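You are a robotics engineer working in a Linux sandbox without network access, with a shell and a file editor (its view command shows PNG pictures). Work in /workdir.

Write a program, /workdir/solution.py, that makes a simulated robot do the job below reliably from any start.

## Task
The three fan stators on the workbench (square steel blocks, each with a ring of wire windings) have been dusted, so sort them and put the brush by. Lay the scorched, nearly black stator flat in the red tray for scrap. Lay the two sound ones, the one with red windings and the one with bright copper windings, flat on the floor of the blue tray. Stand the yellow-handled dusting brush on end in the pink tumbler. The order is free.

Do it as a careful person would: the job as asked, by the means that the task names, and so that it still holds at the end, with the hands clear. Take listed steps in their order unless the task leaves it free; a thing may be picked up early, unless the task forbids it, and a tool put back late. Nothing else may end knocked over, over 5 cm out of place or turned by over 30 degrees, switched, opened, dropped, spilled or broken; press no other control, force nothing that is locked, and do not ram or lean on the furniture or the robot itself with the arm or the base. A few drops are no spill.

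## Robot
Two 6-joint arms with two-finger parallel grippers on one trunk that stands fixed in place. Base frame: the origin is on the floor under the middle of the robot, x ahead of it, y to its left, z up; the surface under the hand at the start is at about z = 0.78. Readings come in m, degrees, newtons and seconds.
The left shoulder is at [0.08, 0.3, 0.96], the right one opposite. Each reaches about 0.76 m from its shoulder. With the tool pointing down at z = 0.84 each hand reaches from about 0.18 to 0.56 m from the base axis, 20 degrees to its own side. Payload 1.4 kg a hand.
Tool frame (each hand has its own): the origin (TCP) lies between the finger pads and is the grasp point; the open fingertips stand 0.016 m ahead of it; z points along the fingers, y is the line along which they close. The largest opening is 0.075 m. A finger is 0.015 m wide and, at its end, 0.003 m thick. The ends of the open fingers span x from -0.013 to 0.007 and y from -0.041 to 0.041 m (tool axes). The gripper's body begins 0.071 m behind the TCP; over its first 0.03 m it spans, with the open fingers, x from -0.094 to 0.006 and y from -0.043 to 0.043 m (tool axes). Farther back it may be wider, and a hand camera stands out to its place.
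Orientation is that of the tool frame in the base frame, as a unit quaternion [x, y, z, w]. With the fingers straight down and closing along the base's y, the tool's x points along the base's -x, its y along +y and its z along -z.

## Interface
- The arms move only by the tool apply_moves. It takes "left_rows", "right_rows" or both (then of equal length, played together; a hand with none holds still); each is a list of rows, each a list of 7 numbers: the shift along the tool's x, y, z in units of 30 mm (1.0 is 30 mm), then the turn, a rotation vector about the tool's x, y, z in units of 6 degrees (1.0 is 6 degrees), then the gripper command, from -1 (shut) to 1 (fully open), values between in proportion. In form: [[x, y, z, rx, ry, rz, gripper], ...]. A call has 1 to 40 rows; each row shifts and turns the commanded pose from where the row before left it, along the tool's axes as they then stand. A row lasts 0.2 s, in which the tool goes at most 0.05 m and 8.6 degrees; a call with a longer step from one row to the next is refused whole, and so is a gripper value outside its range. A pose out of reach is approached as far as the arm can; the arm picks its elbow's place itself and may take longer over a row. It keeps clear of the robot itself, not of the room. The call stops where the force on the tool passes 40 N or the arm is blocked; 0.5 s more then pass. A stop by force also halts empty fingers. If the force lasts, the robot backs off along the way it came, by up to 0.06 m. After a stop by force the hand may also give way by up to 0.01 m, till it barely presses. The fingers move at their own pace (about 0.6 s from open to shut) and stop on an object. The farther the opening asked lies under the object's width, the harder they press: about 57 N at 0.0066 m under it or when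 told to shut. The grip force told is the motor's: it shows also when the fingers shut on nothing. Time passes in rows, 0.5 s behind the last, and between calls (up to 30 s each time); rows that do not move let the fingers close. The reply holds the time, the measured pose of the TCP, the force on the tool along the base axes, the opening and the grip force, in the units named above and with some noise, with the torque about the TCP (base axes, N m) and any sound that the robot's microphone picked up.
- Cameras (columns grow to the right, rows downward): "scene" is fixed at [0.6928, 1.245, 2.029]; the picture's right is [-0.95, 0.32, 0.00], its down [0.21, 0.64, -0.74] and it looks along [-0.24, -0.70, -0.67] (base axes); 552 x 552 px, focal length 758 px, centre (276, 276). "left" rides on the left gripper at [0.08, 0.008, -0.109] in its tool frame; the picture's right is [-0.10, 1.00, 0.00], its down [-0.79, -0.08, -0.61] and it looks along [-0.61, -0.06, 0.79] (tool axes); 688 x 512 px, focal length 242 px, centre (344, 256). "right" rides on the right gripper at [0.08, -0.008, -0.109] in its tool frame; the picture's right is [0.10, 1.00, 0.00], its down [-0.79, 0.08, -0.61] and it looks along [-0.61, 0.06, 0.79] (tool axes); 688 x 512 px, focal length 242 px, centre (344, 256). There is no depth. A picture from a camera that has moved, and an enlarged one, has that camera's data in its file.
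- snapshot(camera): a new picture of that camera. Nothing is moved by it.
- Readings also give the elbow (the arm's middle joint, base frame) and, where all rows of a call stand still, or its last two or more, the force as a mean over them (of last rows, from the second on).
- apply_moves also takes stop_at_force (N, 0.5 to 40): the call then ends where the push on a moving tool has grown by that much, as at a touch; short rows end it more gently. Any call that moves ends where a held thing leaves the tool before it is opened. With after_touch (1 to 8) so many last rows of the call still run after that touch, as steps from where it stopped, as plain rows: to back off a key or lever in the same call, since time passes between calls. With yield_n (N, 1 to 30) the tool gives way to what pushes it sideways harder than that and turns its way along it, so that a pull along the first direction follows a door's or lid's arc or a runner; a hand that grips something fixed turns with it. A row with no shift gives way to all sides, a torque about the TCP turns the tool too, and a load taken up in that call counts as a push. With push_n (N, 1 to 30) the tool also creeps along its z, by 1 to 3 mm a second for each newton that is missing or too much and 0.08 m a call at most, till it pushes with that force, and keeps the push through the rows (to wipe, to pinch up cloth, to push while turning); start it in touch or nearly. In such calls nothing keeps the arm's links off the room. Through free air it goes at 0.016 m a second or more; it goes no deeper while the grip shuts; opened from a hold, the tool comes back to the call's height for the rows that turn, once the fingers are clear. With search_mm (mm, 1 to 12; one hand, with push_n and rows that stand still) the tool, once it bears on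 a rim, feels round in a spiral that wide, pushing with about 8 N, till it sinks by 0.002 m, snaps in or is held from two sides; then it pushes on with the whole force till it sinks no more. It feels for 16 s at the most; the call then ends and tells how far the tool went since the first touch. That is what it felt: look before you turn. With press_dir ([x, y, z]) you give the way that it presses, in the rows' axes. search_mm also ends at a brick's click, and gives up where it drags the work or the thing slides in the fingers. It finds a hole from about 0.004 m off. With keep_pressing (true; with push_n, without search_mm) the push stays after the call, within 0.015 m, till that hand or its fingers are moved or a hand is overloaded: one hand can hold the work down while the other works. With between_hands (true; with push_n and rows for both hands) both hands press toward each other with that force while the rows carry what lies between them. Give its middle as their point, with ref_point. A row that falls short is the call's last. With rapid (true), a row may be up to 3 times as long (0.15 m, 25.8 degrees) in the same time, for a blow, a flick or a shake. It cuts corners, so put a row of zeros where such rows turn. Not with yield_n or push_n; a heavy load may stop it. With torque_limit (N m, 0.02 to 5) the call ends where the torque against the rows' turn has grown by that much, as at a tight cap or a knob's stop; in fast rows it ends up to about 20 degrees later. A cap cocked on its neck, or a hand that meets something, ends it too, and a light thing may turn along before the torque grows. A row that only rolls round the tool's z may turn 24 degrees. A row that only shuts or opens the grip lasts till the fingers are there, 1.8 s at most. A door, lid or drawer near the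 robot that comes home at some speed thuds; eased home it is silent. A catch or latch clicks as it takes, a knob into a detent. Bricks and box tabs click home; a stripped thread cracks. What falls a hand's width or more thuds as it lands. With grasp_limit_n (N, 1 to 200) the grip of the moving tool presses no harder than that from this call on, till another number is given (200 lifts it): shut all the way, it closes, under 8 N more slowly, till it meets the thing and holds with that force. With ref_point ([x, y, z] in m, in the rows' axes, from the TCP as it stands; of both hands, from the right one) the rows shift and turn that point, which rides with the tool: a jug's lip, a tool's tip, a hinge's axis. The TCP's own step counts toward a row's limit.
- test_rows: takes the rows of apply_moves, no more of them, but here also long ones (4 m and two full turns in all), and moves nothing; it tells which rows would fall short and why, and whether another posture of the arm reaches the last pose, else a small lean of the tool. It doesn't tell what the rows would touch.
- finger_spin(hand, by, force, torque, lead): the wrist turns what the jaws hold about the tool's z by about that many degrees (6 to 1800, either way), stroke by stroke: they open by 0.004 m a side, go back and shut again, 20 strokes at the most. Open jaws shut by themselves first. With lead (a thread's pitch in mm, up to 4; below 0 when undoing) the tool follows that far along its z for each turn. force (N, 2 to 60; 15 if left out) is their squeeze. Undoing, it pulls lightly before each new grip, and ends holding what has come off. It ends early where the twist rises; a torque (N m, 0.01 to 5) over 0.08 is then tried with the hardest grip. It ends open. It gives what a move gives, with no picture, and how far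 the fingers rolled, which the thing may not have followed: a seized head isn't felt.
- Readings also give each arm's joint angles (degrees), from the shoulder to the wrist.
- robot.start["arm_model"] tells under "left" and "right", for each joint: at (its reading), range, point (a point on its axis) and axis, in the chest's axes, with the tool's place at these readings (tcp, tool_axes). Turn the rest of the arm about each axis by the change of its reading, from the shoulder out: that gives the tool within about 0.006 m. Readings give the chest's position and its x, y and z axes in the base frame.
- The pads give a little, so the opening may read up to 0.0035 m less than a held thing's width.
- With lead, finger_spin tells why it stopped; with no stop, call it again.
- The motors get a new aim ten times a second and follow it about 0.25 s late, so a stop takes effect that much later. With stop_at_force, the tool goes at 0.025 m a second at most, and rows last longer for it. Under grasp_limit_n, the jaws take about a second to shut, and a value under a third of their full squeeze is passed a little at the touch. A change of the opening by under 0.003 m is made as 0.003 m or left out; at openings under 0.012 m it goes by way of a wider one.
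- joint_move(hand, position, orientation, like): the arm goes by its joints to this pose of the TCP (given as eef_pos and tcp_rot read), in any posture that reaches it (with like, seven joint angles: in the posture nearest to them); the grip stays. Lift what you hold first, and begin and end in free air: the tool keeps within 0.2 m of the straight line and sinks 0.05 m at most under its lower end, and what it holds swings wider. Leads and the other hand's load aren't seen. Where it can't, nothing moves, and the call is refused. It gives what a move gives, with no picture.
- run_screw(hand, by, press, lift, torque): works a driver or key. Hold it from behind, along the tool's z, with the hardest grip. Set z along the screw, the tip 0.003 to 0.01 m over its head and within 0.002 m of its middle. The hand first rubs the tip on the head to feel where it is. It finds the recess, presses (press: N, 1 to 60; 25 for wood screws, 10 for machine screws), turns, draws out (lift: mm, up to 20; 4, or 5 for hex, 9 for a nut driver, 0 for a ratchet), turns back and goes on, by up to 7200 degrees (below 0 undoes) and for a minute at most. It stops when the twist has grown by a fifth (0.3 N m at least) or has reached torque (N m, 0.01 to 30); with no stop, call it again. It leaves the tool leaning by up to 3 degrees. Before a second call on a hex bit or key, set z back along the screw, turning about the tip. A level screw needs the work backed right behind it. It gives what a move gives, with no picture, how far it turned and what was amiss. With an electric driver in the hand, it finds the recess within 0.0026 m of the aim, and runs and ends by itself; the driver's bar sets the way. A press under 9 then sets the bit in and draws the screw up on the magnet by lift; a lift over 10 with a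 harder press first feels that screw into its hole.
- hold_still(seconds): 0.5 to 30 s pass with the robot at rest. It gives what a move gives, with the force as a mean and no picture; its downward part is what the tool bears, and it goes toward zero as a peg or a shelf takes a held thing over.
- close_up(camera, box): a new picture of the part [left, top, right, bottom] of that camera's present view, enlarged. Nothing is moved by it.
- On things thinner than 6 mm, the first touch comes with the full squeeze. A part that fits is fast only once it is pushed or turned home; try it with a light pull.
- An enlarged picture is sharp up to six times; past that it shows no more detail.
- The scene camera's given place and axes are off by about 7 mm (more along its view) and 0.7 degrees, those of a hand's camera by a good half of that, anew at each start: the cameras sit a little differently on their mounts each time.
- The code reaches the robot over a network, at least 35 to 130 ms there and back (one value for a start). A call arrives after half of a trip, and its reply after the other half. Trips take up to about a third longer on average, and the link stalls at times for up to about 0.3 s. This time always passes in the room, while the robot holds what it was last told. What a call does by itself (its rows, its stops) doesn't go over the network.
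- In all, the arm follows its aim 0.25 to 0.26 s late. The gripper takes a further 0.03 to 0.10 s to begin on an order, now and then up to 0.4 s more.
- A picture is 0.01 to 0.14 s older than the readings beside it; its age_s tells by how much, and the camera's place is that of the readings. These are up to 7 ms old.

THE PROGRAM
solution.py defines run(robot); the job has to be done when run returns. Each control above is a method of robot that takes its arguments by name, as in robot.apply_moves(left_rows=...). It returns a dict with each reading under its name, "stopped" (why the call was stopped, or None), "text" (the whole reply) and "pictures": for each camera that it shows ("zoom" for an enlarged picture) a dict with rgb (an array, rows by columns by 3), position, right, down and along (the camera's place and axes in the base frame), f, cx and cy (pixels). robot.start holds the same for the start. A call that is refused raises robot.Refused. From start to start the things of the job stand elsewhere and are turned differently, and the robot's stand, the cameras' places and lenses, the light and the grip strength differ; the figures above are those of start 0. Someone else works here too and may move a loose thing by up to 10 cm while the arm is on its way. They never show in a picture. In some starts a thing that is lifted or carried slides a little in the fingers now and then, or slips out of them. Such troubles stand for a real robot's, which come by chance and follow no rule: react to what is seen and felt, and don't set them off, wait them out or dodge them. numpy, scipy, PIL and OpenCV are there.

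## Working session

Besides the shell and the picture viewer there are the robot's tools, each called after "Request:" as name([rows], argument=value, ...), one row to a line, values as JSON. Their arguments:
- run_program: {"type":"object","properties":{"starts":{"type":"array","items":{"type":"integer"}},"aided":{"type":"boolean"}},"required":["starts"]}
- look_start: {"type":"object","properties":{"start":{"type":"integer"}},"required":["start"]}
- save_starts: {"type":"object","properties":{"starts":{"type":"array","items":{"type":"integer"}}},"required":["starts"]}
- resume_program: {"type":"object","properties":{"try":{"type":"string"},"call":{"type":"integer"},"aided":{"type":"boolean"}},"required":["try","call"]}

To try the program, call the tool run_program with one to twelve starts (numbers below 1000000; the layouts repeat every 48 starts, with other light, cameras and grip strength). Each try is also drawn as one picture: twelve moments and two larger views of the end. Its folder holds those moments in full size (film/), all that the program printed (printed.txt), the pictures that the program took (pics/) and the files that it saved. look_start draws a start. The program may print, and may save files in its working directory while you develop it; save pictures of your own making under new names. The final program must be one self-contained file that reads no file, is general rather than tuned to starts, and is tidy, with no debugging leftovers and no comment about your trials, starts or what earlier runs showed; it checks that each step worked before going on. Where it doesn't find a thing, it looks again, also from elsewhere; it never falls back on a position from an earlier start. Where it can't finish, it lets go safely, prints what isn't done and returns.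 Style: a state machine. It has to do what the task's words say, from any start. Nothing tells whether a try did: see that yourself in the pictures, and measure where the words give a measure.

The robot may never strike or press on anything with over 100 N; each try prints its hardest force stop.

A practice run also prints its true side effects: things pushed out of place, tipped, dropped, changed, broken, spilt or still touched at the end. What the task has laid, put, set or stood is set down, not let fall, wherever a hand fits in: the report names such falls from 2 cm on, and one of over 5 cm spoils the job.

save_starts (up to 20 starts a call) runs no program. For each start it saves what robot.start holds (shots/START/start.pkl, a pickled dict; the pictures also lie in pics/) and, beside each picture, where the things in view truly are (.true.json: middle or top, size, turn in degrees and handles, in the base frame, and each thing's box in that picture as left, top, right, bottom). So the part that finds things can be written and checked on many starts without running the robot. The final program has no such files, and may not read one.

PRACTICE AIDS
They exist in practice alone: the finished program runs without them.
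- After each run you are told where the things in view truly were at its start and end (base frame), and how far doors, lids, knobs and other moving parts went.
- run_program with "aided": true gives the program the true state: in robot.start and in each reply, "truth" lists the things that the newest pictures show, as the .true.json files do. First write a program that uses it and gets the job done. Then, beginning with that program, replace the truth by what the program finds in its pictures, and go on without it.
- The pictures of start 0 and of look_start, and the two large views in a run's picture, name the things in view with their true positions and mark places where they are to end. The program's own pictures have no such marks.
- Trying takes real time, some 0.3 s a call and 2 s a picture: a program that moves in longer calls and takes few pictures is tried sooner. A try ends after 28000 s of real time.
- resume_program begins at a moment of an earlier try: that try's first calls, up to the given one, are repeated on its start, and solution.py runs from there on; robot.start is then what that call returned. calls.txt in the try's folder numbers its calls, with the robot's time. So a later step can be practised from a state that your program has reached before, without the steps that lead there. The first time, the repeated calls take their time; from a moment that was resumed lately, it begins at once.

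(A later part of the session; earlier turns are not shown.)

Request:
run_program(starts=[202,159,167,171,132,181,185,188,189,190,134,161], aided=true)

```text
start 202: the program ran to its end; ended at 256 s after 263 calls; force stops 0; side effects: none; picture: runs/025_start202/film.png
truly, at the start (base frame, m): scorched fan stator middle [0.228, -0.199, 0.802], turned 53.0 degrees; red tray top [0.43, -0.136, 0.783], turned -140.0 degrees; red fan stator middle [0.243, -0.425, 0.799], turned -28.0 degrees; blue tray top [0.002, -0.497, 0.783], turned 30.0 degrees; copper fan stator middle [0.385, -0.425, 0.804], turned 93.0 degrees; yellow dusting brush middle [0.201, -0.283, 0.785], turned -41.0 degrees; pink tumbler middle [0.353, -0.268, 0.829], turned -166.0 degrees; red tray middle [0.43, -0.136, 0.805], turned -140.0 degrees; blue tray middle [0.002, -0.497, 0.794], turned 30.0 degrees; hank of copper wire middle [0.403, -0.608, 0.786], turned -125.0 degrees; fan rotor middle [0.578, -0.223, 0.796], turned -115.0 degrees; fan regulator board middle [0.145, -0.675, 0.788], turned -131.0 degrees; test key middle [0.537, -0.568, 0.832], slid to -0.0 (shut 0.0, open 0.002); hank of burnt wire middle [0.368, -0.686, 0.786], turned -125.0 degrees; stator bolt middle [0.613, -0.118, 0.783], turned -175.0 degrees; tester power key middle [0.573, -0.604, 0.832], slid to -0.0 (shut 0.0, open 0.002)
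truly, at the end (base frame, m): scorched fan stator middle [0.43, -0.139, 0.805], turned 86.0 degrees; red tray top [0.43, -0.136, 0.783], turned -140.0 degrees; red fan stator middle [-0.041, -0.52, 0.802], turned 118.0 degrees; blue tray top [0.002, -0.497, 0.783], turned 30.0 degrees; copper fan stator middle [0.043, -0.485, 0.806], turned 16.0 degrees; yellow dusting brush middle [0.346, -0.273, 0.859], turned 171.0 degrees; pink tumbler middle [0.358, -0.266, 0.829], turned -166.0 degrees; fan regulator board middle [0.145, -0.675, 0.788], turned -131.0 degrees; blue tray middle [0.002, -0.497, 0.794], turned 30.0 degrees; hank of burnt wire middle [0.368, -0.686, 0.786], turned -125.0 degrees; hank of copper wire middle [0.403, -0.608, 0.786], turned -125.0 degrees; lead of the bench iron middle [0.195, -0.83, 0.786]; bench scale tare button middle [0.395, -0.756, 0.799], slid to -0.0 (shut 0.0, open 0.002); test key middle [0.537, -0.568, 0.832], slid to -0.0 (shut 0.0, open 0.002); station power key middle [0.339, -0.905, 0.87], slid to -0.0 (shut 0.0, open 0.002); blue soldering iron middle [0.178, -0.949, 0.822], turned -45.0 degrees
truly, parts that move: test key slides from 0 (shut) to 2 (open) mm: -0 at the start, -0 to -0 on the way, -0 at the end; tester power key slides from 0 (shut) to 2 (open) mm: -0 at the start, -0 to -0 on the way, -0 at the end; station power key slides from 0 (shut) to 2 (open) mm: -0 at the start, -0 to -0 on the way, -0 at the end; bench scale tare button slides from 0 (shut) to 2 (open) mm: -0 at the start, -0 to -0 on the way, -0 at the end
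All done.
calls 263 t 250.9 real 348 tries {'scorched stator': 3, 'red stator': 1, 'copper stator': 1, 'brush': 1}

start 159: the program ran to its end; ended at 261 s after 228 calls; force stops 0; side effects: none; picture: runs/025_start159/film.png
truly, at the start (base frame, m): scorched fan stator middle [0.532, 0.043, 0.802], turned -101.0 degrees; red tray top [0.426, 0.297, 0.783], turned 62.0 degrees; red fan stator middle [0.677, -0.236, 0.799], turned 53.0 degrees; blue tray top [0.45, -0.267, 0.783], turned -87.0 degrees; copper fan stator middle [0.571, -0.043, 0.804], turned -80.0 degrees; yellow dusting brush middle [0.428, -0.11, 0.785], turned 0.0 degrees; pink tumbler middle [0.672, -0.026, 0.829], turned -45.0 degrees; red tray middle [0.426, 0.297, 0.805], turned 62.0 degrees; blue tray middle [0.45, -0.267, 0.794], turned -87.0 degrees; stator bolt middle [0.617, 0.3, 0.783], turned -130.0 degrees; fan rotor middle [0.667, 0.201, 0.796], turned -70.0 degrees; stator bolt middle [0.663, 0.397, 0.783], turned 20.0 degrees; stator bolt middle [0.685, 0.333, 0.783], turned -60.0 degrees; fan regulator board middle [0.68, -0.425, 0.788], turned -86.0 degrees; stator bolt middle [0.699, 0.425, 0.783], turned -15.0 degrees; hank of copper wire middle [0.815, -0.195, 0.786], turned -80.0 degrees
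truly, at the end (base frame, m): scorched fan stator middle [0.428, 0.3, 0.805], turned -29.0 degrees; red tray top [0.426, 0.297, 0.783], turned 62.0 degrees; red fan stator middle [0.448, -0.23, 0.802], turned -178.0 degrees; blue tray top [0.45, -0.267, 0.783], turned -87.0 degrees; copper fan stator middle [0.45, -0.305, 0.806], turned -177.0 degrees; yellow dusting brush middle [0.71, 0.052, 0.862], turned 28.0 degrees; pink tumbler middle [0.693, 0.044, 0.829], turned -45.0 degrees
truly, parts that move: test key slides from 0 (shut) to 2 (open) mm: -0 at the start, -0 to -0 on the way, -0 at the end; tester power key slides from 0 (shut) to 2 (open) mm: -0 at the start, -0 to -0 on the way, -0 at the end; third third small parts cabinet drawer slides from 0 (shut) to 125 (open) mm: 0 at the start, 0 to 0 on the way, 0 at the end; bottom right small parts cabinet drawer slides from 0 (shut) to 125 (open) mm: 0 at the start, 0 to 0 on the way, 0 at the end; third right small parts cabinet drawer slides from 0 (shut) to 125 (open) mm: 0 at the start, 0 to 0 on the way, 0 at the end
All done.
calls 228 t 256.9 real 263 tries {'scorched stator': 1, 'copper stator': 1, 'brush': 1, 'red stator': 2}

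start 167: the program ran to its end; ended at 286 s after 256 calls; force stops 0; side effects: none; picture: runs/025_start167/film.png
truly, at the start (base frame, m): scorched fan stator middle [0.464, 0.141, 0.802], turned 148.0 degrees; red tray top [0.474, 0.342, 0.783], turned -122.0 degrees; red fan stator middle [0.588, -0.132, 0.799], turned -69.0 degrees; blue tray top [0.435, -0.209, 0.783], turned -88.0 degrees; copper fan stator middle [0.678, -0.04, 0.804], turned -85.0 degrees; yellow dusting brush middle [0.506, 0.005, 0.785], turned -41.0 degrees; pink tumbler middle [0.657, 0.081, 0.829], turned 65.0 degrees; red tray middle [0.474, 0.342, 0.805], turned -122.0 degrees; blue tray middle [0.435, -0.209, 0.794], turned -88.0 degrees; stator bolt middle [0.617, 0.4, 0.783], turned -130.0 degrees; fan rotor middle [0.667, 0.301, 0.796], turned -70.0 degrees; fan regulator board middle [0.68, -0.325, 0.788], turned -86.0 degrees; stator bolt middle [0.685, 0.433, 0.783], turned -60.0 degrees; fan capacitor middle [0.65, 0.59, 0.787], turned -30.0 degrees; lead of the bench iron middle [0.825, -0.399, 0.786]
truly, at the end (base frame, m): scorched fan stator middle [0.476, 0.342, 0.805], turned 149.0 degrees; red tray top [0.474, 0.342, 0.783], turned -122.0 degrees; red fan stator middle [0.433, -0.172, 0.802], turned 2.0 degrees; blue tray top [0.435, -0.209, 0.783], turned -88.0 degrees; copper fan stator middle [0.437, -0.248, 0.806], turned 2.0 degrees; yellow dusting brush middle [0.649, 0.094, 0.862], turned 129.0 degrees; pink tumbler middle [0.661, 0.08, 0.829], turned 64.0 degrees
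truly, parts that move: test key slides from 0 (shut) to 2 (open) mm: -0 at the start, -0 to -0 on the way, -0 at the end; tester power key slides from 0 (shut) to 2 (open) mm: -0 at the start, -0 to -0 on the way, -0 at the end; bench scale tare button slides from 0 (shut) to 2 (open) mm: -0 at the start, -0 to -0 on the way, -0 at the end; station power key slides from 0 (shut) to 2 (open) mm: -0 at the start, -0 to -0 on the way, -0 at the end
All done.
calls 256 t 281.7 real 296 tries {'scorched stator': 1, 'red stator': 1, 'brush': 2, 'copper stator': 2}

start 171: the program ran to its end; ended at 248 s after 238 calls; force stops 0; side effects: none; picture: runs/025_start171/film.png
truly, at the start (base frame, m): scorched fan stator middle [0.442, 0.059, 0.802], turned 122.0 degrees; red tray top [0.431, 0.249, 0.783], turned -18.0 degrees; red fan stator middle [0.564, -0.166, 0.799], turned 102.0 degrees; blue tray top [0.444, -0.341, 0.783], turned 38.0 degrees; copper fan stator middle [0.643, -0.071, 0.804], turned 156.0 degrees; yellow dusting brush middle [0.523, -0.006, 0.785], turned -89.0 degrees; pink tumbler middle [0.613, 0.081, 0.829], turned -131.0 degrees; red tray middle [0.431, 0.249, 0.805], turned -18.0 degrees; blue tray middle [0.444, -0.341, 0.794], turned 38.0 degrees; stator bolt middle [0.617, 0.35, 0.783], turned -130.0 degrees; fan rotor middle [0.667, 0.251, 0.796], turned -70.0 degrees; fan regulator board middle [0.68, -0.375, 0.788], turned -86.0 degrees; stator bolt middle [0.663, 0.447, 0.783], turned 20.0 degrees; stator bolt middle [0.699, 0.475, 0.783], turned -15.0 degrees; fan capacitor middle [0.65, 0.54, 0.787], turned -30.0 degrees
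truly, at the end (base frame, m): scorched fan stator middle [0.432, 0.256, 0.805], turned 117.0 degrees; red tray top [0.431, 0.249, 0.783], turned -18.0 degrees; red fan stator middle [0.478, -0.312, 0.802], turned 126.0 degrees; blue tray top [0.444, -0.341, 0.783], turned 38.0 degrees; copper fan stator middle [0.412, -0.364, 0.806], turned 128.0 degrees; yellow dusting brush middle [0.601, 0.068, 0.862], turned -135.0 degrees; pink tumbler middle [0.613, 0.081, 0.829], turned -131.0 degrees
truly, parts that move: test key slides from 0 (shut) to 2 (open) mm: -0 at the start, -0 to -0 on the way, -0 at the end; bench scale tare button slides from 0 (shut) to 2 (open) mm: -0 at the start, -0 to -0 on the way, -0 at the end; tester power key slides from 0 (shut) to 2 (open) mm: -0 at the start, -0 to -0 on the way, -0 at the end
All done.
calls 238 t 243.2 real 279 tries {'scorched stator': 2, 'red stator': 1, 'brush': 1, 'copper stator': 2}

start 132: the program ran to its end; ended at 214 s after 208 calls; force stops 0; side effects: none; picture: runs/025_start132/film.png
truly, at the start (base frame, m): scorched fan stator middle [0.334, 0.072, 0.802], turned -120.0 degrees; red tray top [0.403, 0.404, 0.783], turned 4.0 degrees; red fan stator middle [0.615, -0.089, 0.799], turned 178.0 degrees; blue tray top [0.425, -0.204, 0.783], turned 58.0 degrees; copper fan stator middle [0.586, 0.017, 0.804], turned -15.0 degrees; yellow dusting brush middle [0.49, 0.028, 0.785], turned 87.0 degrees; pink tumbler middle [0.564, 0.171, 0.829], turned 132.0 degrees; red tray middle [0.403, 0.404, 0.805], turned 4.0 degrees; blue tray middle [0.425, -0.204, 0.794], turned 58.0 degrees; stator bolt middle [0.567, 0.4, 0.783], turned -130.0 degrees; fan rotor middle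 [0.617, 0.301, 0.796], turned -70.0 degrees; fan regulator board middle [0.63, -0.325, 0.788], turned -86.0 degrees; stator bolt middle [0.635, 0.433, 0.783], turned -60.0 degrees; stator bolt middle [0.613, 0.497, 0.783], turned 20.0 degrees; stator bolt middle [0.649, 0.525, 0.783], turned -15.0 degrees; fan capacitor middle [0.6, 0.59, 0.787], turned -30.0 degrees
truly, at the end (base frame, m): scorched fan stator middle [0.399, 0.408, 0.805], turned -86.0 degrees; red tray top [0.403, 0.404, 0.783], turned 4.0 degrees; red fan stator middle [0.45, -0.166, 0.802], turned -121.0 degrees; blue tray top [0.425, -0.204, 0.783], turned 58.0 degrees; copper fan stator middle [0.388, -0.23, 0.806], turned -34.0 degrees; yellow dusting brush middle [0.552, 0.17, 0.858], turned -162.0 degrees; pink tumbler middle [0.564, 0.171, 0.829], turned 133.0 degrees; red tray middle [0.403, 0.404, 0.805], turned 4.0 degrees
truly, parts that move: test key slides from 0 (shut) to 2 (open) mm: -0 at the start, -0 to -0 on the way, -0 at the end; tester power key slides from 0 (shut) to 2 (open) mm: -0 at the start, -0 to -0 on the way, -0 at the end; bench scale tare button slides from 0 (shut) to 2 (open) mm: -0 at the start, -0 to -0 on the way, -0 at the end
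All done.
calls 208 t 199.7 real 237 tries {'scorched stator': 1, 'red stator': 1, 'brush': 1, 'copper stator': 1}

start 181: the program ran to its end; ended at 440 s after 378 calls; force stops 0; side effects: tray good was pushed out of place; picture: runs/025_start181/film.png
truly, at the start (base frame, m): scorched fan stator middle [0.435, 0.163, 0.802], turned 13.0 degrees; red tray top [0.492, 0.326, 0.783], turned 38.0 degrees; red fan stator middle [0.685, -0.065, 0.799], turned 52.0 degrees; blue tray top [0.502, -0.17, 0.783], turned -27.0 degrees; copper fan stator middle [0.653, 0.08, 0.804], turned -10.0 degrees; yellow dusting brush middle [0.476, 0.089, 0.785], turned -177.0 degrees; pink tumbler middle [0.671, 0.177, 0.829], turned 171.0 degrees; red tray middle [0.492, 0.326, 0.805], turned 38.0 degrees; blue tray middle [0.502, -0.17, 0.794], turned -27.0 degrees; stator bolt middle [0.667, 0.45, 0.783], turned -130.0 degrees; fan rotor middle [0.717, 0.351, 0.796], turned -70.0 degrees; fan regulator board middle [0.73, -0.275, 0.788], turned -86.0 degrees; stator bolt middle [0.735, 0.483, 0.783], turned -60.0 degrees; stator bolt middle [0.713, 0.547, 0.783], turned 20.0 degrees
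truly, at the end (base frame, m): scorched fan stator middle [0.491, 0.329, 0.805], turned 38.0 degrees; red tray top [0.492, 0.326, 0.783], turned 37.0 degrees; red fan stator middle [0.508, -0.27, 0.802], turned -30.0 degrees; blue tray top [0.474, -0.247, 0.783], turned -30.0 degrees; copper fan stator middle [0.44, -0.225, 0.806], turned -31.0 degrees; yellow dusting brush middle [0.663, 0.172, 0.858], turned -179.0 degrees; pink tumbler middle [0.674, 0.176, 0.829], turned 171.0 degrees
truly, parts that move: test key slides from 0 (shut) to 2 (open) mm: -0 at the start, -0 to -0 on the way, -0 at the end; tester power key slides from 0 (shut) to 2 (open) mm: -0 at the start, -0 to -0 on the way, -0 at the end; bench scale tare button slides from 0 (shut) to 2 (open) mm: -0 at the start, -0 to -0 on the way, -0 at the end
Stopped in LIFT: Stopped('stopped in row 9 (left hand): the held thing left the tool; the commanded pose is now the measured one')
All done.
calls 378 t 434.6 real 405 tries {'scorched stator': 1, 'brush': 2, 'copper stator': 3, 'red stator': 4}

start 185: the program ran to its end; ended at 353 s after 304 calls; force stops 0; side effects: none; picture: runs/025_start185/film.png
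truly, at the start (base frame, m): scorched fan stator middle [0.396, 0.094, 0.802], turned 58.0 degrees; red tray top [0.446, 0.358, 0.783], turned 32.0 degrees; red fan stator middle [0.665, -0.194, 0.799], turned 113.0 degrees; blue tray top [0.431, -0.37, 0.783], turned 16.0 degrees; copper fan stator middle [0.628, 0.032, 0.804], turned 61.0 degrees; yellow dusting brush middle [0.505, -0.056, 0.785], turned 8.0 degrees; pink tumbler middle [0.623, 0.136, 0.829], turned 112.0 degrees; red tray middle [0.446, 0.358, 0.805], turned 32.0 degrees; blue tray middle [0.431, -0.37, 0.794], turned 16.0 degrees; stator bolt middle [0.617, 0.35, 0.783], turned -130.0 degrees; fan rotor middle [0.667, 0.251, 0.796], turned -70.0 degrees; fan regulator board middle [0.68, -0.375, 0.788], turned -86.0 degrees; stator bolt middle [0.685, 0.383, 0.783], turned -60.0 degrees; stator bolt middle [0.663, 0.447, 0.783], turned 20.0 degrees; fan capacitor middle [0.65, 0.54, 0.787], turned -30.0 degrees
truly, at the end (base frame, m): scorched fan stator middle [0.453, 0.36, 0.805], turned 31.0 degrees; red tray top [0.446, 0.358, 0.783], turned 32.0 degrees; red fan stator middle [0.39, -0.379, 0.802], turned 106.0 degrees; blue tray top [0.431, -0.37, 0.783], turned 16.0 degrees; copper fan stator middle [0.469, -0.357, 0.806], turned -74.0 degrees; yellow dusting brush middle [0.612, 0.131, 0.858], turned -179.0 degrees; pink tumbler middle [0.624, 0.136, 0.829], turned 112.0 degrees; blue tray middle [0.431, -0.37, 0.794], turned 16.0 degrees; red tray middle [0.446, 0.358, 0.805], turned 32.0 degrees
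truly, parts that move: bench scale tare button slides from 0 (shut) to 2 (open) mm: -0 at the start, -0 to -0 on the way, -0 at the end; test key slides from 0 (shut) to 2 (open) mm: -0 at the start, -0 to -0 on the way, -0 at the end; tester power key slides from 0 (shut) to 2 (open) mm: -0 at the start, -0 to -0 on the way, -0 at the end
All done.
calls 304 t 347.4 real 336 tries {'scorched stator': 1, 'red stator': 1, 'brush': 2, 'copper stator': 3}

start 188: the program ran to its end; ended at 330 s after 306 calls; force stops 0; side effects: none; picture: runs/025_start188/film.png
truly, at the start (base frame, m): scorched fan stator middle [0.433, 0.161, 0.802], turned 15.0 degrees; red tray top [0.403, 0.341, 0.783], turned -18.0 degrees; red fan stator middle [0.626, -0.16, 0.799], turned -152.0 degrees; blue tray top [0.458, -0.343, 0.783], turned -121.0 degrees; copper fan stator middle [0.633, 0.019, 0.804], turned 114.0 degrees; yellow dusting brush middle [0.396, -0.057, 0.785], turned 63.0 degrees; pink tumbler middle [0.533, 0.062, 0.829], turned -154.0 degrees; red tray middle [0.403, 0.341, 0.805], turned -18.0 degrees; blue tray middle [0.458, -0.343, 0.794], turned -121.0 degrees; stator bolt middle [0.567, 0.35, 0.783], turned -130.0 degrees; fan rotor middle [0.617, 0.251, 0.796], turned -70.0 degrees; fan regulator board middle [0.63, -0.375, 0.788], turned -86.0 degrees; stator bolt middle [0.635, 0.383, 0.783], turned -60.0 degrees; stator bolt middle [0.613, 0.447, 0.783], turned 20.0 degrees; fan capacitor middle [0.6, 0.54, 0.787], turned -30.0 degrees; hank of copper wire middle [0.765, -0.145, 0.786], turned -80.0 degrees
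truly, at the end (base frame, m): scorched fan stator middle [0.399, 0.342, 0.805], turned 28.0 degrees; red tray top [0.403, 0.341, 0.783], turned -18.0 degrees; red fan stator middle [0.476, -0.309, 0.802], turned -123.0 degrees; blue tray top [0.458, -0.343, 0.783], turned -121.0 degrees; copper fan stator middle [0.44, -0.375, 0.806], turned 147.0 degrees; yellow dusting brush middle [0.529, 0.074, 0.858], turned 86.0 degrees; pink tumbler middle [0.533, 0.062, 0.829], turned -154.0 degrees; red tray middle [0.403, 0.341, 0.805], turned -18.0 degrees; blue tray middle [0.458, -0.343, 0.794], turned -121.0 degrees
truly, parts that move: test key slides from 0 (shut) to 2 (open) mm: -0 at the start, -0 to -0 on the way, -0 at the end; tester power key slides from 0 (shut) to 2 (open) mm: -0 at the start, -0 to -0 on the way, -0 at the end; bench scale tare button slides from 0 (shut) to 2 (open) mm: -0 at the start, -0 to -0 on the way, -0 at the end
Stopped in LIFT: Stopped('stopped in row 2 (right hand): the held thing left the tool; the commanded pose is now the measured one')
Stopped in LIFT: Stopped('stopped in row 9 (right hand): the held thing left the tool; the commanded pose is now the measured one')
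Stopped in CARRY: Stopped('stopped in row 8 (right hand): the held thing left the tool; the commanded pose is now the measured one')
All done.
calls 306 t 325.5 real 331 tries {'scorched stator': 1, 'red stator': 3, 'brush': 1, 'copper stator': 3}

start 189: the program ran to its end; ended at 245 s after 217 calls; force stops 0; side effects: none; picture: runs/025_start189/film.png
truly, at the start (base frame, m): scorched fan stator middle [0.325, 0.069, 0.802], turned -93.0 degrees; red tray top [0.48, 0.228, 0.783], turned 12.0 degrees; red fan stator middle [0.601, -0.207, 0.799], turned -36.0 degrees; blue tray top [0.457, -0.354, 0.783], turned -93.0 degrees; copper fan stator middle [0.568, -0.018, 0.804], turned -180.0 degrees; yellow dusting brush middle [0.382, -0.046, 0.785], turned -158.0 degrees; pink tumbler middle [0.538, 0.077, 0.829], turned 67.0 degrees; blue tray middle [0.457, -0.354, 0.794], turned -93.0 degrees; red tray middle [0.48, 0.228, 0.805], turned 12.0 degrees; stator bolt middle [0.567, 0.35, 0.783], turned -130.0 degrees; fan rotor middle [0.617, 0.251, 0.796], turned -70.0 degrees; fan regulator board middle [0.63, -0.375, 0.788], turned -86.0 degrees; stator bolt middle [0.635, 0.383, 0.783], turned -60.0 degrees; stator bolt middle [0.613, 0.447, 0.783], turned 20.0 degrees; stator bolt middle [0.649, 0.475, 0.783], turned -15.0 degrees; fan capacitor middle [0.6, 0.54, 0.787], turned -30.0 degrees
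truly, at the end (base frame, m): scorched fan stator middle [0.482, 0.224, 0.805], turned -79.0 degrees; red fan stator middle [0.464, -0.327, 0.802], turned -5.0 degrees; blue tray top [0.457, -0.354, 0.783], turned -93.0 degrees; copper fan stator middle [0.454, -0.41, 0.806], turned 89.0 degrees; yellow dusting brush middle [0.521, 0.076, 0.862], turned 179.0 degrees; pink tumbler middle [0.539, 0.076, 0.829], turned 67.0 degrees; blue tray middle [0.457, -0.354, 0.794], turned -93.0 degrees
truly, parts that move: test key slides from 0 (shut) to 2 (open) mm: -0 at the start, -0 to -0 on the way, -0 at the end; bench scale tare button slides from 0 (shut) to 2 (open) mm: -0 at the start, -0 to -0 on the way, -0 at the end; tester power key slides from 0 (shut) to 2 (open) mm: -0 at the start, -0 to -0 on the way, -0 at the end; station power key slides from 0 (shut) to 2 (open) mm: -0 at the start, -0 to -0 on the way, -0 at the end
All done.
calls 217 t 240.1 real 250 tries {'scorched stator': 1, 'red stator': 1, 'brush': 1, 'copper stator': 2}

start 190: the program ran to its end; ended at 260 s after 227 calls; force stops 0; side effects: none; picture: runs/025_start190/film.png
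truly, at the start (base frame, m): scorched fan stator middle [0.385, 0.133, 0.802], turned 178.0 degrees; red tray top [0.448, 0.33, 0.783], turned 141.0 degrees; red fan stator middle [0.558, -0.118, 0.799], turned -149.0 degrees; blue tray top [0.478, -0.31, 0.783], turned -81.0 degrees; copper fan stator middle [0.639, 0.073, 0.804], turned 179.0 degrees; yellow dusting brush middle [0.455, -0.003, 0.785], turned -69.0 degrees; pink tumbler middle [0.507, 0.138, 0.829], turned -54.0 degrees; red tray middle [0.448, 0.33, 0.805], turned 141.0 degrees; blue tray middle [0.478, -0.31, 0.794], turned -81.0 degrees; stator bolt middle [0.617, 0.4, 0.783], turned -130.0 degrees; fan rotor middle [0.667, 0.301, 0.796], turned -70.0 degrees; fan regulator board middle [0.68, -0.325, 0.788], turned -86.0 degrees; stator bolt middle [0.685, 0.433, 0.783], turned -60.0 degrees; fan capacitor middle [0.65, 0.59, 0.787], turned -30.0 degrees; lead of the bench iron middle [0.825, -0.399, 0.786]
truly, at the end (base frame, m): scorched fan stator middle [0.45, 0.329, 0.805], turned -174.0 degrees; red tray top [0.448, 0.33, 0.783], turned 141.0 degrees; red fan stator middle [0.482, -0.349, 0.802], turned 101.0 degrees; copper fan stator middle [0.474, -0.27, 0.806], turned 99.0 degrees; yellow dusting brush middle [0.491, 0.131, 0.862], turned -155.0 degrees; pink tumbler middle [0.508, 0.139, 0.829], turned -53.0 degrees; red tray middle [0.448, 0.33, 0.805], turned 141.0 degrees
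truly, parts that move: test key slides from 0 (shut) to 2 (open) mm: -0 at the start, -0 to -0 on the way, -0 at the end; tester power key slides from 0 (shut) to 2 (open) mm: -0 at the start, -0 to -0 on the way, -0 at the end; bench scale tare button slides from 0 (shut) to 2 (open) mm: -0 at the start, -0 to -0 on the way, -0 at the end
All done.
calls 227 t 244.6 real 264 tries {'scorched stator': 1, 'red stator': 1, 'brush': 1, 'copper stator': 2}

start 134: the program ran to its end; ended at 343 s after 331 calls; force stops 0; side effects: tumbler tipped; tumbler was pushed out of place; picture: runs/025_start134/film.png
truly, at the start (base frame, m): scorched fan stator middle [0.424, 0.045, 0.802], turned 115.0 degrees; red tray top [0.393, 0.238, 0.783], turned 43.0 degrees; red fan stator middle [0.593, -0.212, 0.799], turned 102.0 degrees; blue tray top [0.385, -0.272, 0.783], turned -131.0 degrees; copper fan stator middle [0.562, -0.091, 0.804], turned -20.0 degrees; yellow dusting brush middle [0.36, -0.085, 0.785], turned 175.0 degrees; pink tumbler middle [0.648, 0.043, 0.829], turned 130.0 degrees; blue tray middle [0.385, -0.272, 0.794], turned -131.0 degrees; red tray middle [0.393, 0.238, 0.805], turned 43.0 degrees; stator bolt middle [0.567, 0.3, 0.783], turned -130.0 degrees; fan rotor middle [0.617, 0.201, 0.796], turned -70.0 degrees; stator bolt middle [0.635, 0.333, 0.783], turned -60.0 degrees; fan regulator board middle [0.63, -0.425, 0.788], turned -86.0 degrees; fan capacitor middle [0.6, 0.49, 0.787], turned -30.0 degrees; hank of copper wire middle [0.765, -0.195, 0.786], turned -80.0 degrees; hank of burnt wire middle [0.795, -0.275, 0.786], turned -80.0 degrees
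truly, at the end (base frame, m): scorched fan stator middle [0.393, 0.238, 0.805], turned 134.0 degrees; red tray top [0.393, 0.238, 0.783], turned 43.0 degrees; red fan stator middle [0.417, -0.243, 0.802], turned 139.0 degrees; blue tray top [0.385, -0.272, 0.783], turned -131.0 degrees; copper fan stator middle [0.37, -0.291, 0.806], turned 49.0 degrees; yellow dusting brush middle [0.578, -0.017, 0.787], turned -129.0 degrees; pink tumbler middle [0.631, 0.033, 0.809], turned 128.0 degrees
truly, parts that move: bench scale tare button slides from 0 (shut) to 2 (open) mm: -0 at the start, -0 to -0 on the way, -0 at the end; test key slides from 0 (shut) to 2 (open) mm: -0 at the start, -0 to -0 on the way, -0 at the end; tester power key slides from 0 (shut) to 2 (open) mm: -0 at the start, -0 to -0 on the way, -0 at the end; bottom right small parts cabinet drawer slides from 0 (shut) to 125 (open) mm: 0 at the start, 0 to 0 on the way, 0 at the end; third right small parts cabinet drawer slides from 0 (shut) to 125 (open) mm: 0 at the start, 0 to 0 on the way, 0 at the end; second right small parts cabinet drawer slides from 0 (shut) to 125 (open) mm: 0 at the start, 0 to 0 on the way, 0 at the end
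Stopped in LIFT: Stopped('stopped in row 8 (left hand): the held thing left the tool; the commanded pose is now the measured one')
Not done: the brush is not in the tumbler
calls 331 t 342.6 real 351 tries {'scorched stator': 2, 'red stator': 1, 'copper stator': 1, 'brush': 2}

start 161: the program ran to its end; ended at 220 s after 196 calls; force stops 0; side effects: none; picture: runs/025_start161/film.png
truly, at the start (base frame, m): scorched fan stator middle [0.421, 0.046, 0.802], turned -51.0 degrees; red tray top [0.385, 0.28, 0.783], turned -45.0 degrees; red fan stator middle [0.619, -0.148, 0.799], turned 170.0 degrees; blue tray top [0.428, -0.336, 0.783], turned -169.0 degrees; copper fan stator middle [0.501, -0.1, 0.804], turned 164.0 degrees; yellow dusting brush middle [0.359, -0.136, 0.785], turned 38.0 degrees; pink tumbler middle [0.647, 0.102, 0.829], turned 56.0 degrees; red tray middle [0.385, 0.28, 0.805], turned -45.0 degrees; blue tray middle [0.428, -0.336, 0.794], turned -169.0 degrees; stator bolt middle [0.567, 0.35, 0.783], turned -130.0 degrees; fan rotor middle [0.617, 0.251, 0.796], turned -70.0 degrees; fan regulator board middle [0.63, -0.375, 0.788], turned -86.0 degrees; stator bolt middle [0.635, 0.383, 0.783], turned -60.0 degrees; stator bolt middle [0.613, 0.447, 0.783], turned 20.0 degrees; fan capacitor middle [0.6, 0.54, 0.787], turned -30.0 degrees; hank of copper wire middle [0.765, -0.145, 0.786], turned -80.0 degrees
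truly, at the end (base frame, m): scorched fan stator middle [0.383, 0.279, 0.805], turned 0.0 degrees; red tray top [0.385, 0.28, 0.783], turned -45.0 degrees; red fan stator middle [0.39, -0.342, 0.802], turned -169.0 degrees; blue tray top [0.428, -0.336, 0.783], turned -169.0 degrees; copper fan stator middle [0.47, -0.331, 0.806], turned -169.0 degrees; yellow dusting brush middle [0.64, 0.092, 0.859], turned -153.0 degrees; pink tumbler middle [0.647, 0.102, 0.829], turned 56.0 degrees; blue tray middle [0.428, -0.336, 0.794], turned -169.0 degrees; red tray middle [0.385, 0.28, 0.805], turned -45.0 degrees
truly, parts that move: test key slides from 0 (shut) to 2 (open) mm: -0 at the start, -0 to -0 on the way, -0 at the end; tester power key slides from 0 (shut) to 2 (open) mm: -0 at the start, -0 to -0 on the way, -0 at the end; bench scale tare button slides from 0 (shut) to 2 (open) mm: -0 at the start, -0 to -0 on the way, -0 at the end; bottom right small parts cabinet drawer slides from 0 (shut) to 125 (open) mm: 0 at the start, 0 to 0 on the way, 0 at the end
All done.
calls 196 t 215.7 real 252 tries {'scorched stator': 2, 'copper stator': 1, 'red stator': 1, 'brush': 1}
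```

```bash
cd /workdir/dev; python3 brief.py '025*'
```

```text
== 025_start132
 13found7s:copst[-1,10]
13 scorched l 0.5 0  to red | g618 sT[2,0,-2] t-3/-6 REL[-3,0,0] 48found7s:copst[-1,10]
48 red r 2.1 40  to blue | g6 sT[3,7,-3] 74fit:red0.4 sT[-4,5,-2] t-1/-6 REL[4,-6,1] 92found7s:blutr[0,10],copst[-1,10]
92 brush l 1.2 30 [44,0,12]  to tumbler | t-3/-20 g249 sT[2,5,-2] t-12/-27 REL[2,-4,-9] 138found7s:blutr[0,10],copst[-1,10],brubr[-1,19]tilt79
138 copper l 3.5 45 [-16,0,4]  to blue | g621 sT[1,13,2] sT[1,10,0] t-1/-6 REL[-5,-8,1] 208found7s:blutr[1,11],copst[0,10],brubr[-3,13]tilt78
== 025_start134

13 scorched l 0.5 5  to red | g622 28<STOP stopped in row 8 (left hand): the held thing left the tool; the c> 28REC
38 red r 1.3 25  to blue | g603 sT[-1,1,3] sT[-2,0,2] t1/-6 REL[5,1,0]
86 copper r 1.0 35  to blue | g622 103load[1,0,0][3,10,1]gap0.0622 106load[1,0,0][3,10,1]gap0.0618 sT[-5,-6,0] 115load[1,0,0][3,10,1]gap0.0618 sT[-1,-8,1] t-3/-24 REL[13,14,0]
138 scorched l 1.3 0  to red | g622 158fit:scorched0.0 sF[0,-3,-1] t-1/-6 REL[1,5,1]
176 brush r 1.9 0 [36,0,11]  to None | t1/-11 g252 sT[-2,-6,-4] t1/-12 REL[2,7,6]
208 brush l 0.4 -10 [39,0,12]  to tumbler | t0/-16 g252 sT[-3,-11,-9] t-19/-36 REL[8,10,-9] 256found6s:brubr[68,57]tilt72 300found4l:blutr[7,11],copst[44,31],scost[-2,-430]tilt46,brubr[-1,-20] 330found5l:tumtu[-109,36],scost[25,-474],copst[-1,14],brubr[6,13]
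== 025_start159

13 scorched l 1.7 25 [-16,0,4]  to red | g622 sT[1,-2,-1] sT[1,-2,-2] t-1/-6 REL[1,3,1]
58 copper r 1.8 35  to blue | g625 81load[2,-3,-1][-1,10,0]gap0.0619 84fit:copper0.41 sT[2,-4,-5] 87load[2,-3,-1][-1,10,0]gap0.0619 sT[4,-2,-3] t-1/-6 REL[-4,2,4]
109 brush r 1.4 5 [35,0,11]  to tumbler | t1/-12 g251 sT[7,1,3] t-7/-23 REL[-4,-3,-8]
152 red r 4.1 45 [-12,-7,21] DRAG [-72,-19] to None | g t-13/-33
183 red r 1.5 35  to blue | g6 sT[3,-3,2] t0/-6 REL[-3,0,1]
== 025_start161

13 scorched l 0.5 0  to red | 17fit:scorched0.05 17sightF:scorched 17REC
28 copper r 1.3 15  to blue | g619 50fit:copper0.34 sT[-2,0,1] t0/-6 REL[1,-2,2]
68 red r 1.2 40  to blue | g599 sT[-1,-3,-2] t0/-6 REL[2,3,2]
109 scorched l 1.4 20  to red | g619 sT[-2,-3,-2] t-2/-6 REL[-2,2,0]
147 brush r 0.4 -5 [37,0,11]  to tumbler | t5/-12 g252 162load[7,-1,5][0,0,0]gap0.0252 167load[7,0,5][0,0,0]gap0.0252 sT[3,-4,1] t-7/-21 REL[1,6,-9]
== 025_start167

15 scorched l 0.5 0  to red | g62 sT[-2,-2,-2] t-1/-6 REL[2,2,1]
54 red r 1.3 30  to blue | g599 sT[-1,3,-2] t-2/-6 REL[-1,-5,1]
99 brush l 2.5 30 [28,0,12]  to None | t2/-12 g248 sT[6,-3,-3] t1/-11 REL[-3,2,5]
140 brush l 0.4 -10 [39,0,12]  to tumbler | t4/-11 g251 sT[5,-9,7] t-3/-18 REL[-1,8,-9]
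186 copper r 5.4 55 [-15,0,24] DRAG [-90,0] to None | g t-1/-17
216 copper r 2.0 45  to blue | g619 233fit:copper0.05 sF[-2,1,0] t-1/-6 REL[1,-2,1]
== 025_start171

13 scorched l 0.5 5  to red | 17fit:scorched0.08 17sightF:scorched 17REC
28 red r 1.2 25  to blue | g599 sT[0,-4,2] sT[1,-5,3] t2/-6 REL[2,6,1]
69 scorched l 1.4 20  to red | g622 sT[2,-3,1] t0/-6 REL[-2,6,1]
106 brush r 1.2 -20 [41,0,12]  to tumbler | t2/-14 g255 sT[5,3,-1] t-12/-24 REL[-5,-1,-9]
154 copper r 3.5 45 [-9,-9,26] DRAG [-116,-31] to None | g t-10/-33
189 copper r 0.7 30  to blue | g618 210fit:copper0.24 sF[7,-5,-3] sT[-1,-2,1] t1/-6 REL[-1,4,1]
== 025_start181

14 scorched l 0.5 5  to red | g619 sT[2,2,2] t3/-6 REL[-1,0,3]
52 brush l 1.9 5 [37,0,11]  to None | t1/-13 g248 sT[77,146,-4] 68CAR sT[77,146,-4] 72CAR sT[-3,6,-5] t-3/-13 REL[3,-6,2]
95 brush l 1.4 -5 [37,0,11]  to tumbler | t2/-15 g252 sT[3,8,-3] t-13/-29 REL[1,-6,-9]
143 copper l 5.2 50 [-14,-4,25] DRAG [-32,-32] to None | g t-5/-27
169 copper l 3.7 45  to blue | g619 182<STOP stopped in row 9 (left hand): the held thing left the tool; the c> 182REC
196 copper l 4.2 45 [-16,0,4]  to blue | g619 sT[-1,3,-2] t-3/-6 REL[-1,-2,1]
242 red r 8.8 55 [-13,-8,19] DRAG [-116,31] to None | 251fit:red0.27 251sightF:red 251REC
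266 red r 8.7 55 [-13,-8,19] DRAG [-116,31] to None | 276settleF[-1,-1,-17][-1,2,0] 276REC 292found7s:blutr[-12,-64]
292 red r 5.7 55 [-11,-11,19] DRAG [-116,-31] to None | g t-3/-28
326 red r 1.6 35  to blue | g598 sT[1,3,-1] sT[0,2,-2] t-1/-6 REL[-2,-3,1]
== 025_start185

14 scorched l 0.5 0  to red | g62 35fit:scorched0.21 sF[0,3,1] t2/-6 REL[4,-1,1]
53 red r 2.4 45  to blue | g601 sT[3,-2,-2] t-3/-6 REL[-4,2,0]
95 brush r 2.3 25 [29,0,12]  to None | t3/-12 g251 111load[7,0,1][0,1,-1]gap0.0251 113load[8,0,1][0,1,-1]gap0.0251 sT[-72,-129,5] 114CAR 115load[8,1,1][0,1,-1]gap0.0251 117load[8,1,1][0,1,-1]gap0.0248 sT[-73,-131,4] 118CAR 119load[8,0,1][0,1,-1]gap0.0248 121load[8,1,1][0,1,-1]gap0.0248 122fit:brush0.41 sF[-4,7,1] t1/-10 REL[5,-7,1]
140 brush r 0.4 -5 [37,0,11]  to tumbler | t2/-12 g251 157load[7,2,0][0,0,1]gap0.0251 162load[7,2,0][0,0,2]gap0.0251 sT[1,2,-2] t-11/-27 REL[3,-3,-9] 190found7s:brubr[5,16]tilt73
190 copper l 4.7 50 [-14,-4,25] DRAG [-30,-52] to None | g t-8/-31 218found7s:brubr[4,16]tilt74
218 copper l 3.1 45  to None | g62 sT[2,-5,-4] t-4/-6 REL[-5,6,2] 261found7s:brubr[4,14]tilt73
261 copper r 0.2 0  to blue | g62 sT[5,0,2] t2/-6 REL[-5,0,2] 304found7s:brubr[5,16]tilt74
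== 025_start188

15 scorched l 0.6 25  to red | g62 sT[-1,-7,-2] sT[-1,-7,-2] t-2/-6 REL[-5,8,1]
55 red r 1.6 35  to blue | g606 74<STOP stopped in row 2 (right hand): the held thing left the tool; the > 74REC
84 red r 2.2 30  to blue | g605 98<STOP stopped in row 9 (right hand): the held thing left the tool; the > 98REC
108 brush l 1.6 30 [44,0,12]  to tumbler | t-2/-12 g249 sT[0,-6,-3] t-11/-26 REL[2,5,-9]
152 red r 3.2 30  to blue | g604 171fit:red0.07 sF[0,-2,0] t3/-6 REL[0,2,2]
194 copper r 4.8 50 [-14,-4,25] DRAG [-19,-72] to None | g t-2/-21
226 copper r 2.4 45  to blue | g624 242<STOP stopped in row 8 (right hand): the held thing left the tool; the > 242REC
256 copper r 2.2 35  to blue | g622 279fit:copper0.4 sT[-1,-4,2] t5/-12 REL[6,3,2]
== 025_start189

13 scorched l 0.5 0  to red | g624 33fit:scorched0.13 sF[-2,1,1] t1/-6 REL[2,-1,2]
50 red r 1.6 35  to blue | g599 71fit:red0.0 sF[-6,6,-5] t-4/-6 REL[7,-9,2]
89 brush l 0.4 -10 [39,0,12]  to tumbler | t1/-12 g251 sT[3,-2,0] t-9/-18 REL[1,1,-9]
137 copper r 3.9 35 [-10,-6,28] DRAG [-42,-42] to None | g t-17/-47
169 copper r 1.8 30  to blue | g618 194fit:copper0.05 sF[-4,-1,1] t0/-6 REL[4,1,1]
== 025_start190

14 scorched l 0.6 20  to red | g619 sT[-1,2,-1] t-2/-6 REL[0,-2,1]
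53 red r 1.2 25  to blue | g6 sT[2,0,-2] t-2/-6 REL[-3,-1,1]
97 brush r 0.4 -10 [39,0,12]  to tumbler | t0/-17 g251 sT[7,4,2] t-8/-21 REL[-4,-6,-9]
145 copper l 4.6 50 [-14,-4,25] DRAG [-85,-85] to None | g t-2/-21
171 copper r 1.8 45  to blue | g619 sT[-1,1,-2] t-2/-6 REL[1,-2,1]
== 025_start202

13 scorched r 0.6 10  to red | 20fit:scorched-0.01 20sightF:scorched 20REC
30 red r 1.3 0  to blue | g6 sT[8,-3,2] sT[10,-3,5] t4/-6 REL[-11,3,0]
73 copper r 1.5 5  to blue | g618 94fit:copper0.4 sT[0,-3,-3] sT[4,-5,0] t1/-6 REL[-4,6,1]
118 brush r 0.6 -15 [40,0,12]  to tumbler | t0/-7 g252 sT[9,-5,7] t-2/-12 REL[-1,4,-9]
183 scorched l 3.0 50 [-10,-10,23] DRAG [-39,22] to None | g t-2/-14
213 scorched r 1.8 25  to red | g618 sT[-3,-7,-2] sT[-3,-7,-2] t-2/-6 REL[1,5,1]
```

```bash
cd /workdir/runs/025_start134; awk '$1>=205' trace.txt | cut -c1-170 | head -70; ls film | head -20; sed -n '236,260p' calls.txt | cut -c1-140
```

```text
208 227.8   found scene tumtu[-3,-4] redtr[-1,-5] blutr[0,-3] scost[-1,-4] redst[-1,-3] copst[0,-2] brubr[-1,-3]
208 227.8 SEARCH
208 227.8 CHOOSE
208 227.8   move brush left cost 0.4 lean -10 grip [39,0,12]  to tumbler
208 227.8 APPROACH
211 240.9   fit brush 0.95 d [8,9,5]
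211 240.9   sight brush True err [-6,-9,-4][0,0,2]
214 244.1   settle True [-1,-1,2][0,0,0] trim [2,1,-4][1,0,0]
215 244.1   fit brush 0.98 d [1,0,0]
215 244.1   sight brush True err [-7,-9,-4][0,0,2]
215 244.1   settle True [0,0,2][0,0,0] trim [2,1,-4][1,0,0]
215 244.1 GRASP
218 247.9   touch 0 trim -16
219 248.9   gap 0.0252
219 248.9 LIFT
220 251.2   settle True [1,-3,10][-2,0,0] trim [2,1,0][1,0,0]
220 251.2 CARRY
221 251.2   fit brush 0.97 d [0,-1,0]
221 251.2   fit brush 0.98 d [0,-1,0]
221 251.2   fit brush 0.98 d [17,9,32]
221 251.2   fit brush 0.98 d [17,9,32]
221 251.2   load True [0,0,0][0,0,0] gap 0.0252 tr [0,-4,1]
222 256.6 AIM_BRUSH
223 256.6   fit tumbler 0.82 d [0,0,0]
224 256.6   fit tumbler 0.80 d [0,18,40]
224 256.6   sight tumbler True err [1,-13,-3][-2,0,0]
225 261.2   settle True [0,0,-6][-1,0,0] trim [2,1,0][1,0,0]
226 261.2   fit brush 0.93 d [1,0,2]
226 261.2   fit brush 0.95 d [2,1,2]
226 261.2   fit brush 0.95 d [-29,-5,-18]
226 261.2   fit brush 0.95 d [-29,-5,-17]
226 261.2   load True [-2,1,0][0,0,0] gap 0.0252 tr [8,-9,-10]
227 261.2   fit brush 0.62 d [-11,2,3]
227 261.2   sight_brush True err [-9,-14,-2][-2,0,0] vs truth [-3,-11,-9]
229 263.0   fit tumbler 0.82 d [0,0,0]
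229 263.0 STAND_BRUSH
230 265.1   settle True [0,0,-8][-1,1,0] trim [2,1,0][1,0,0]
231 265.1   fit tumbler 0.80 d [0,0,0]
232 267.0   settle True [-1,0,-9][-1,1,0] trim [2,1,0][1,0,0]
233 267.0   fit tumbler 0.80 d [0,1,0]
240 274.5   touch -19 trim -36
240 274.5 RELEASE z [-18] true [8,10,-9]
243 279.3 SURVEY
256 285.7   found scene redtr[-1,-5] blutr[0,-3] scost[-1,-4] redst[-1,-3] copst[0,-2] brubr[68,57]tilt72
256 285.7 SEARCH
300 295.7   found left blutr[7,11] copst[44,31] scost[-2,-430]tilt46 brubr[-1,-20]
330 326.4   found left tumtu[-109,36] blutr[0,-6] scost[25,-474] copst[-1,14] brubr[6,13]
331 342.6 CHOOSE
00_0s.png
01_11s.png
02_41s.png
03_61s.png
04_83s.png
05_105s.png
06_135s.png
07_166s.png
08_201s.png
09_240s.png
10_286s.png
11_343s.png
236 271.2 s apply_moves
237 272.0 s apply_moves
238 272.8 s apply_moves
239 273.7 s apply_moves
240 274.5 s apply_moves
241 275.7 s apply_moves
242 277.6 s apply_moves
243 279.3 s apply_moves
244 285.7 s apply_moves
245 285.8 s snapshot
246 286.2 s close_up
247 286.5 s close_up
248 286.7 s close_up
249 287.0 s close_up
250 287.3 s close_up
251 287.9 s close_up
252 288.3 s close_up
253 288.8 s close_up
254 289.3 s close_up
255 289.9 s close_up
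256 290.4 s close_up
257 295.7 s apply_moves
258 295.8 s snapshot
259 296.2 s close_up
260 296.4 s close_up
```

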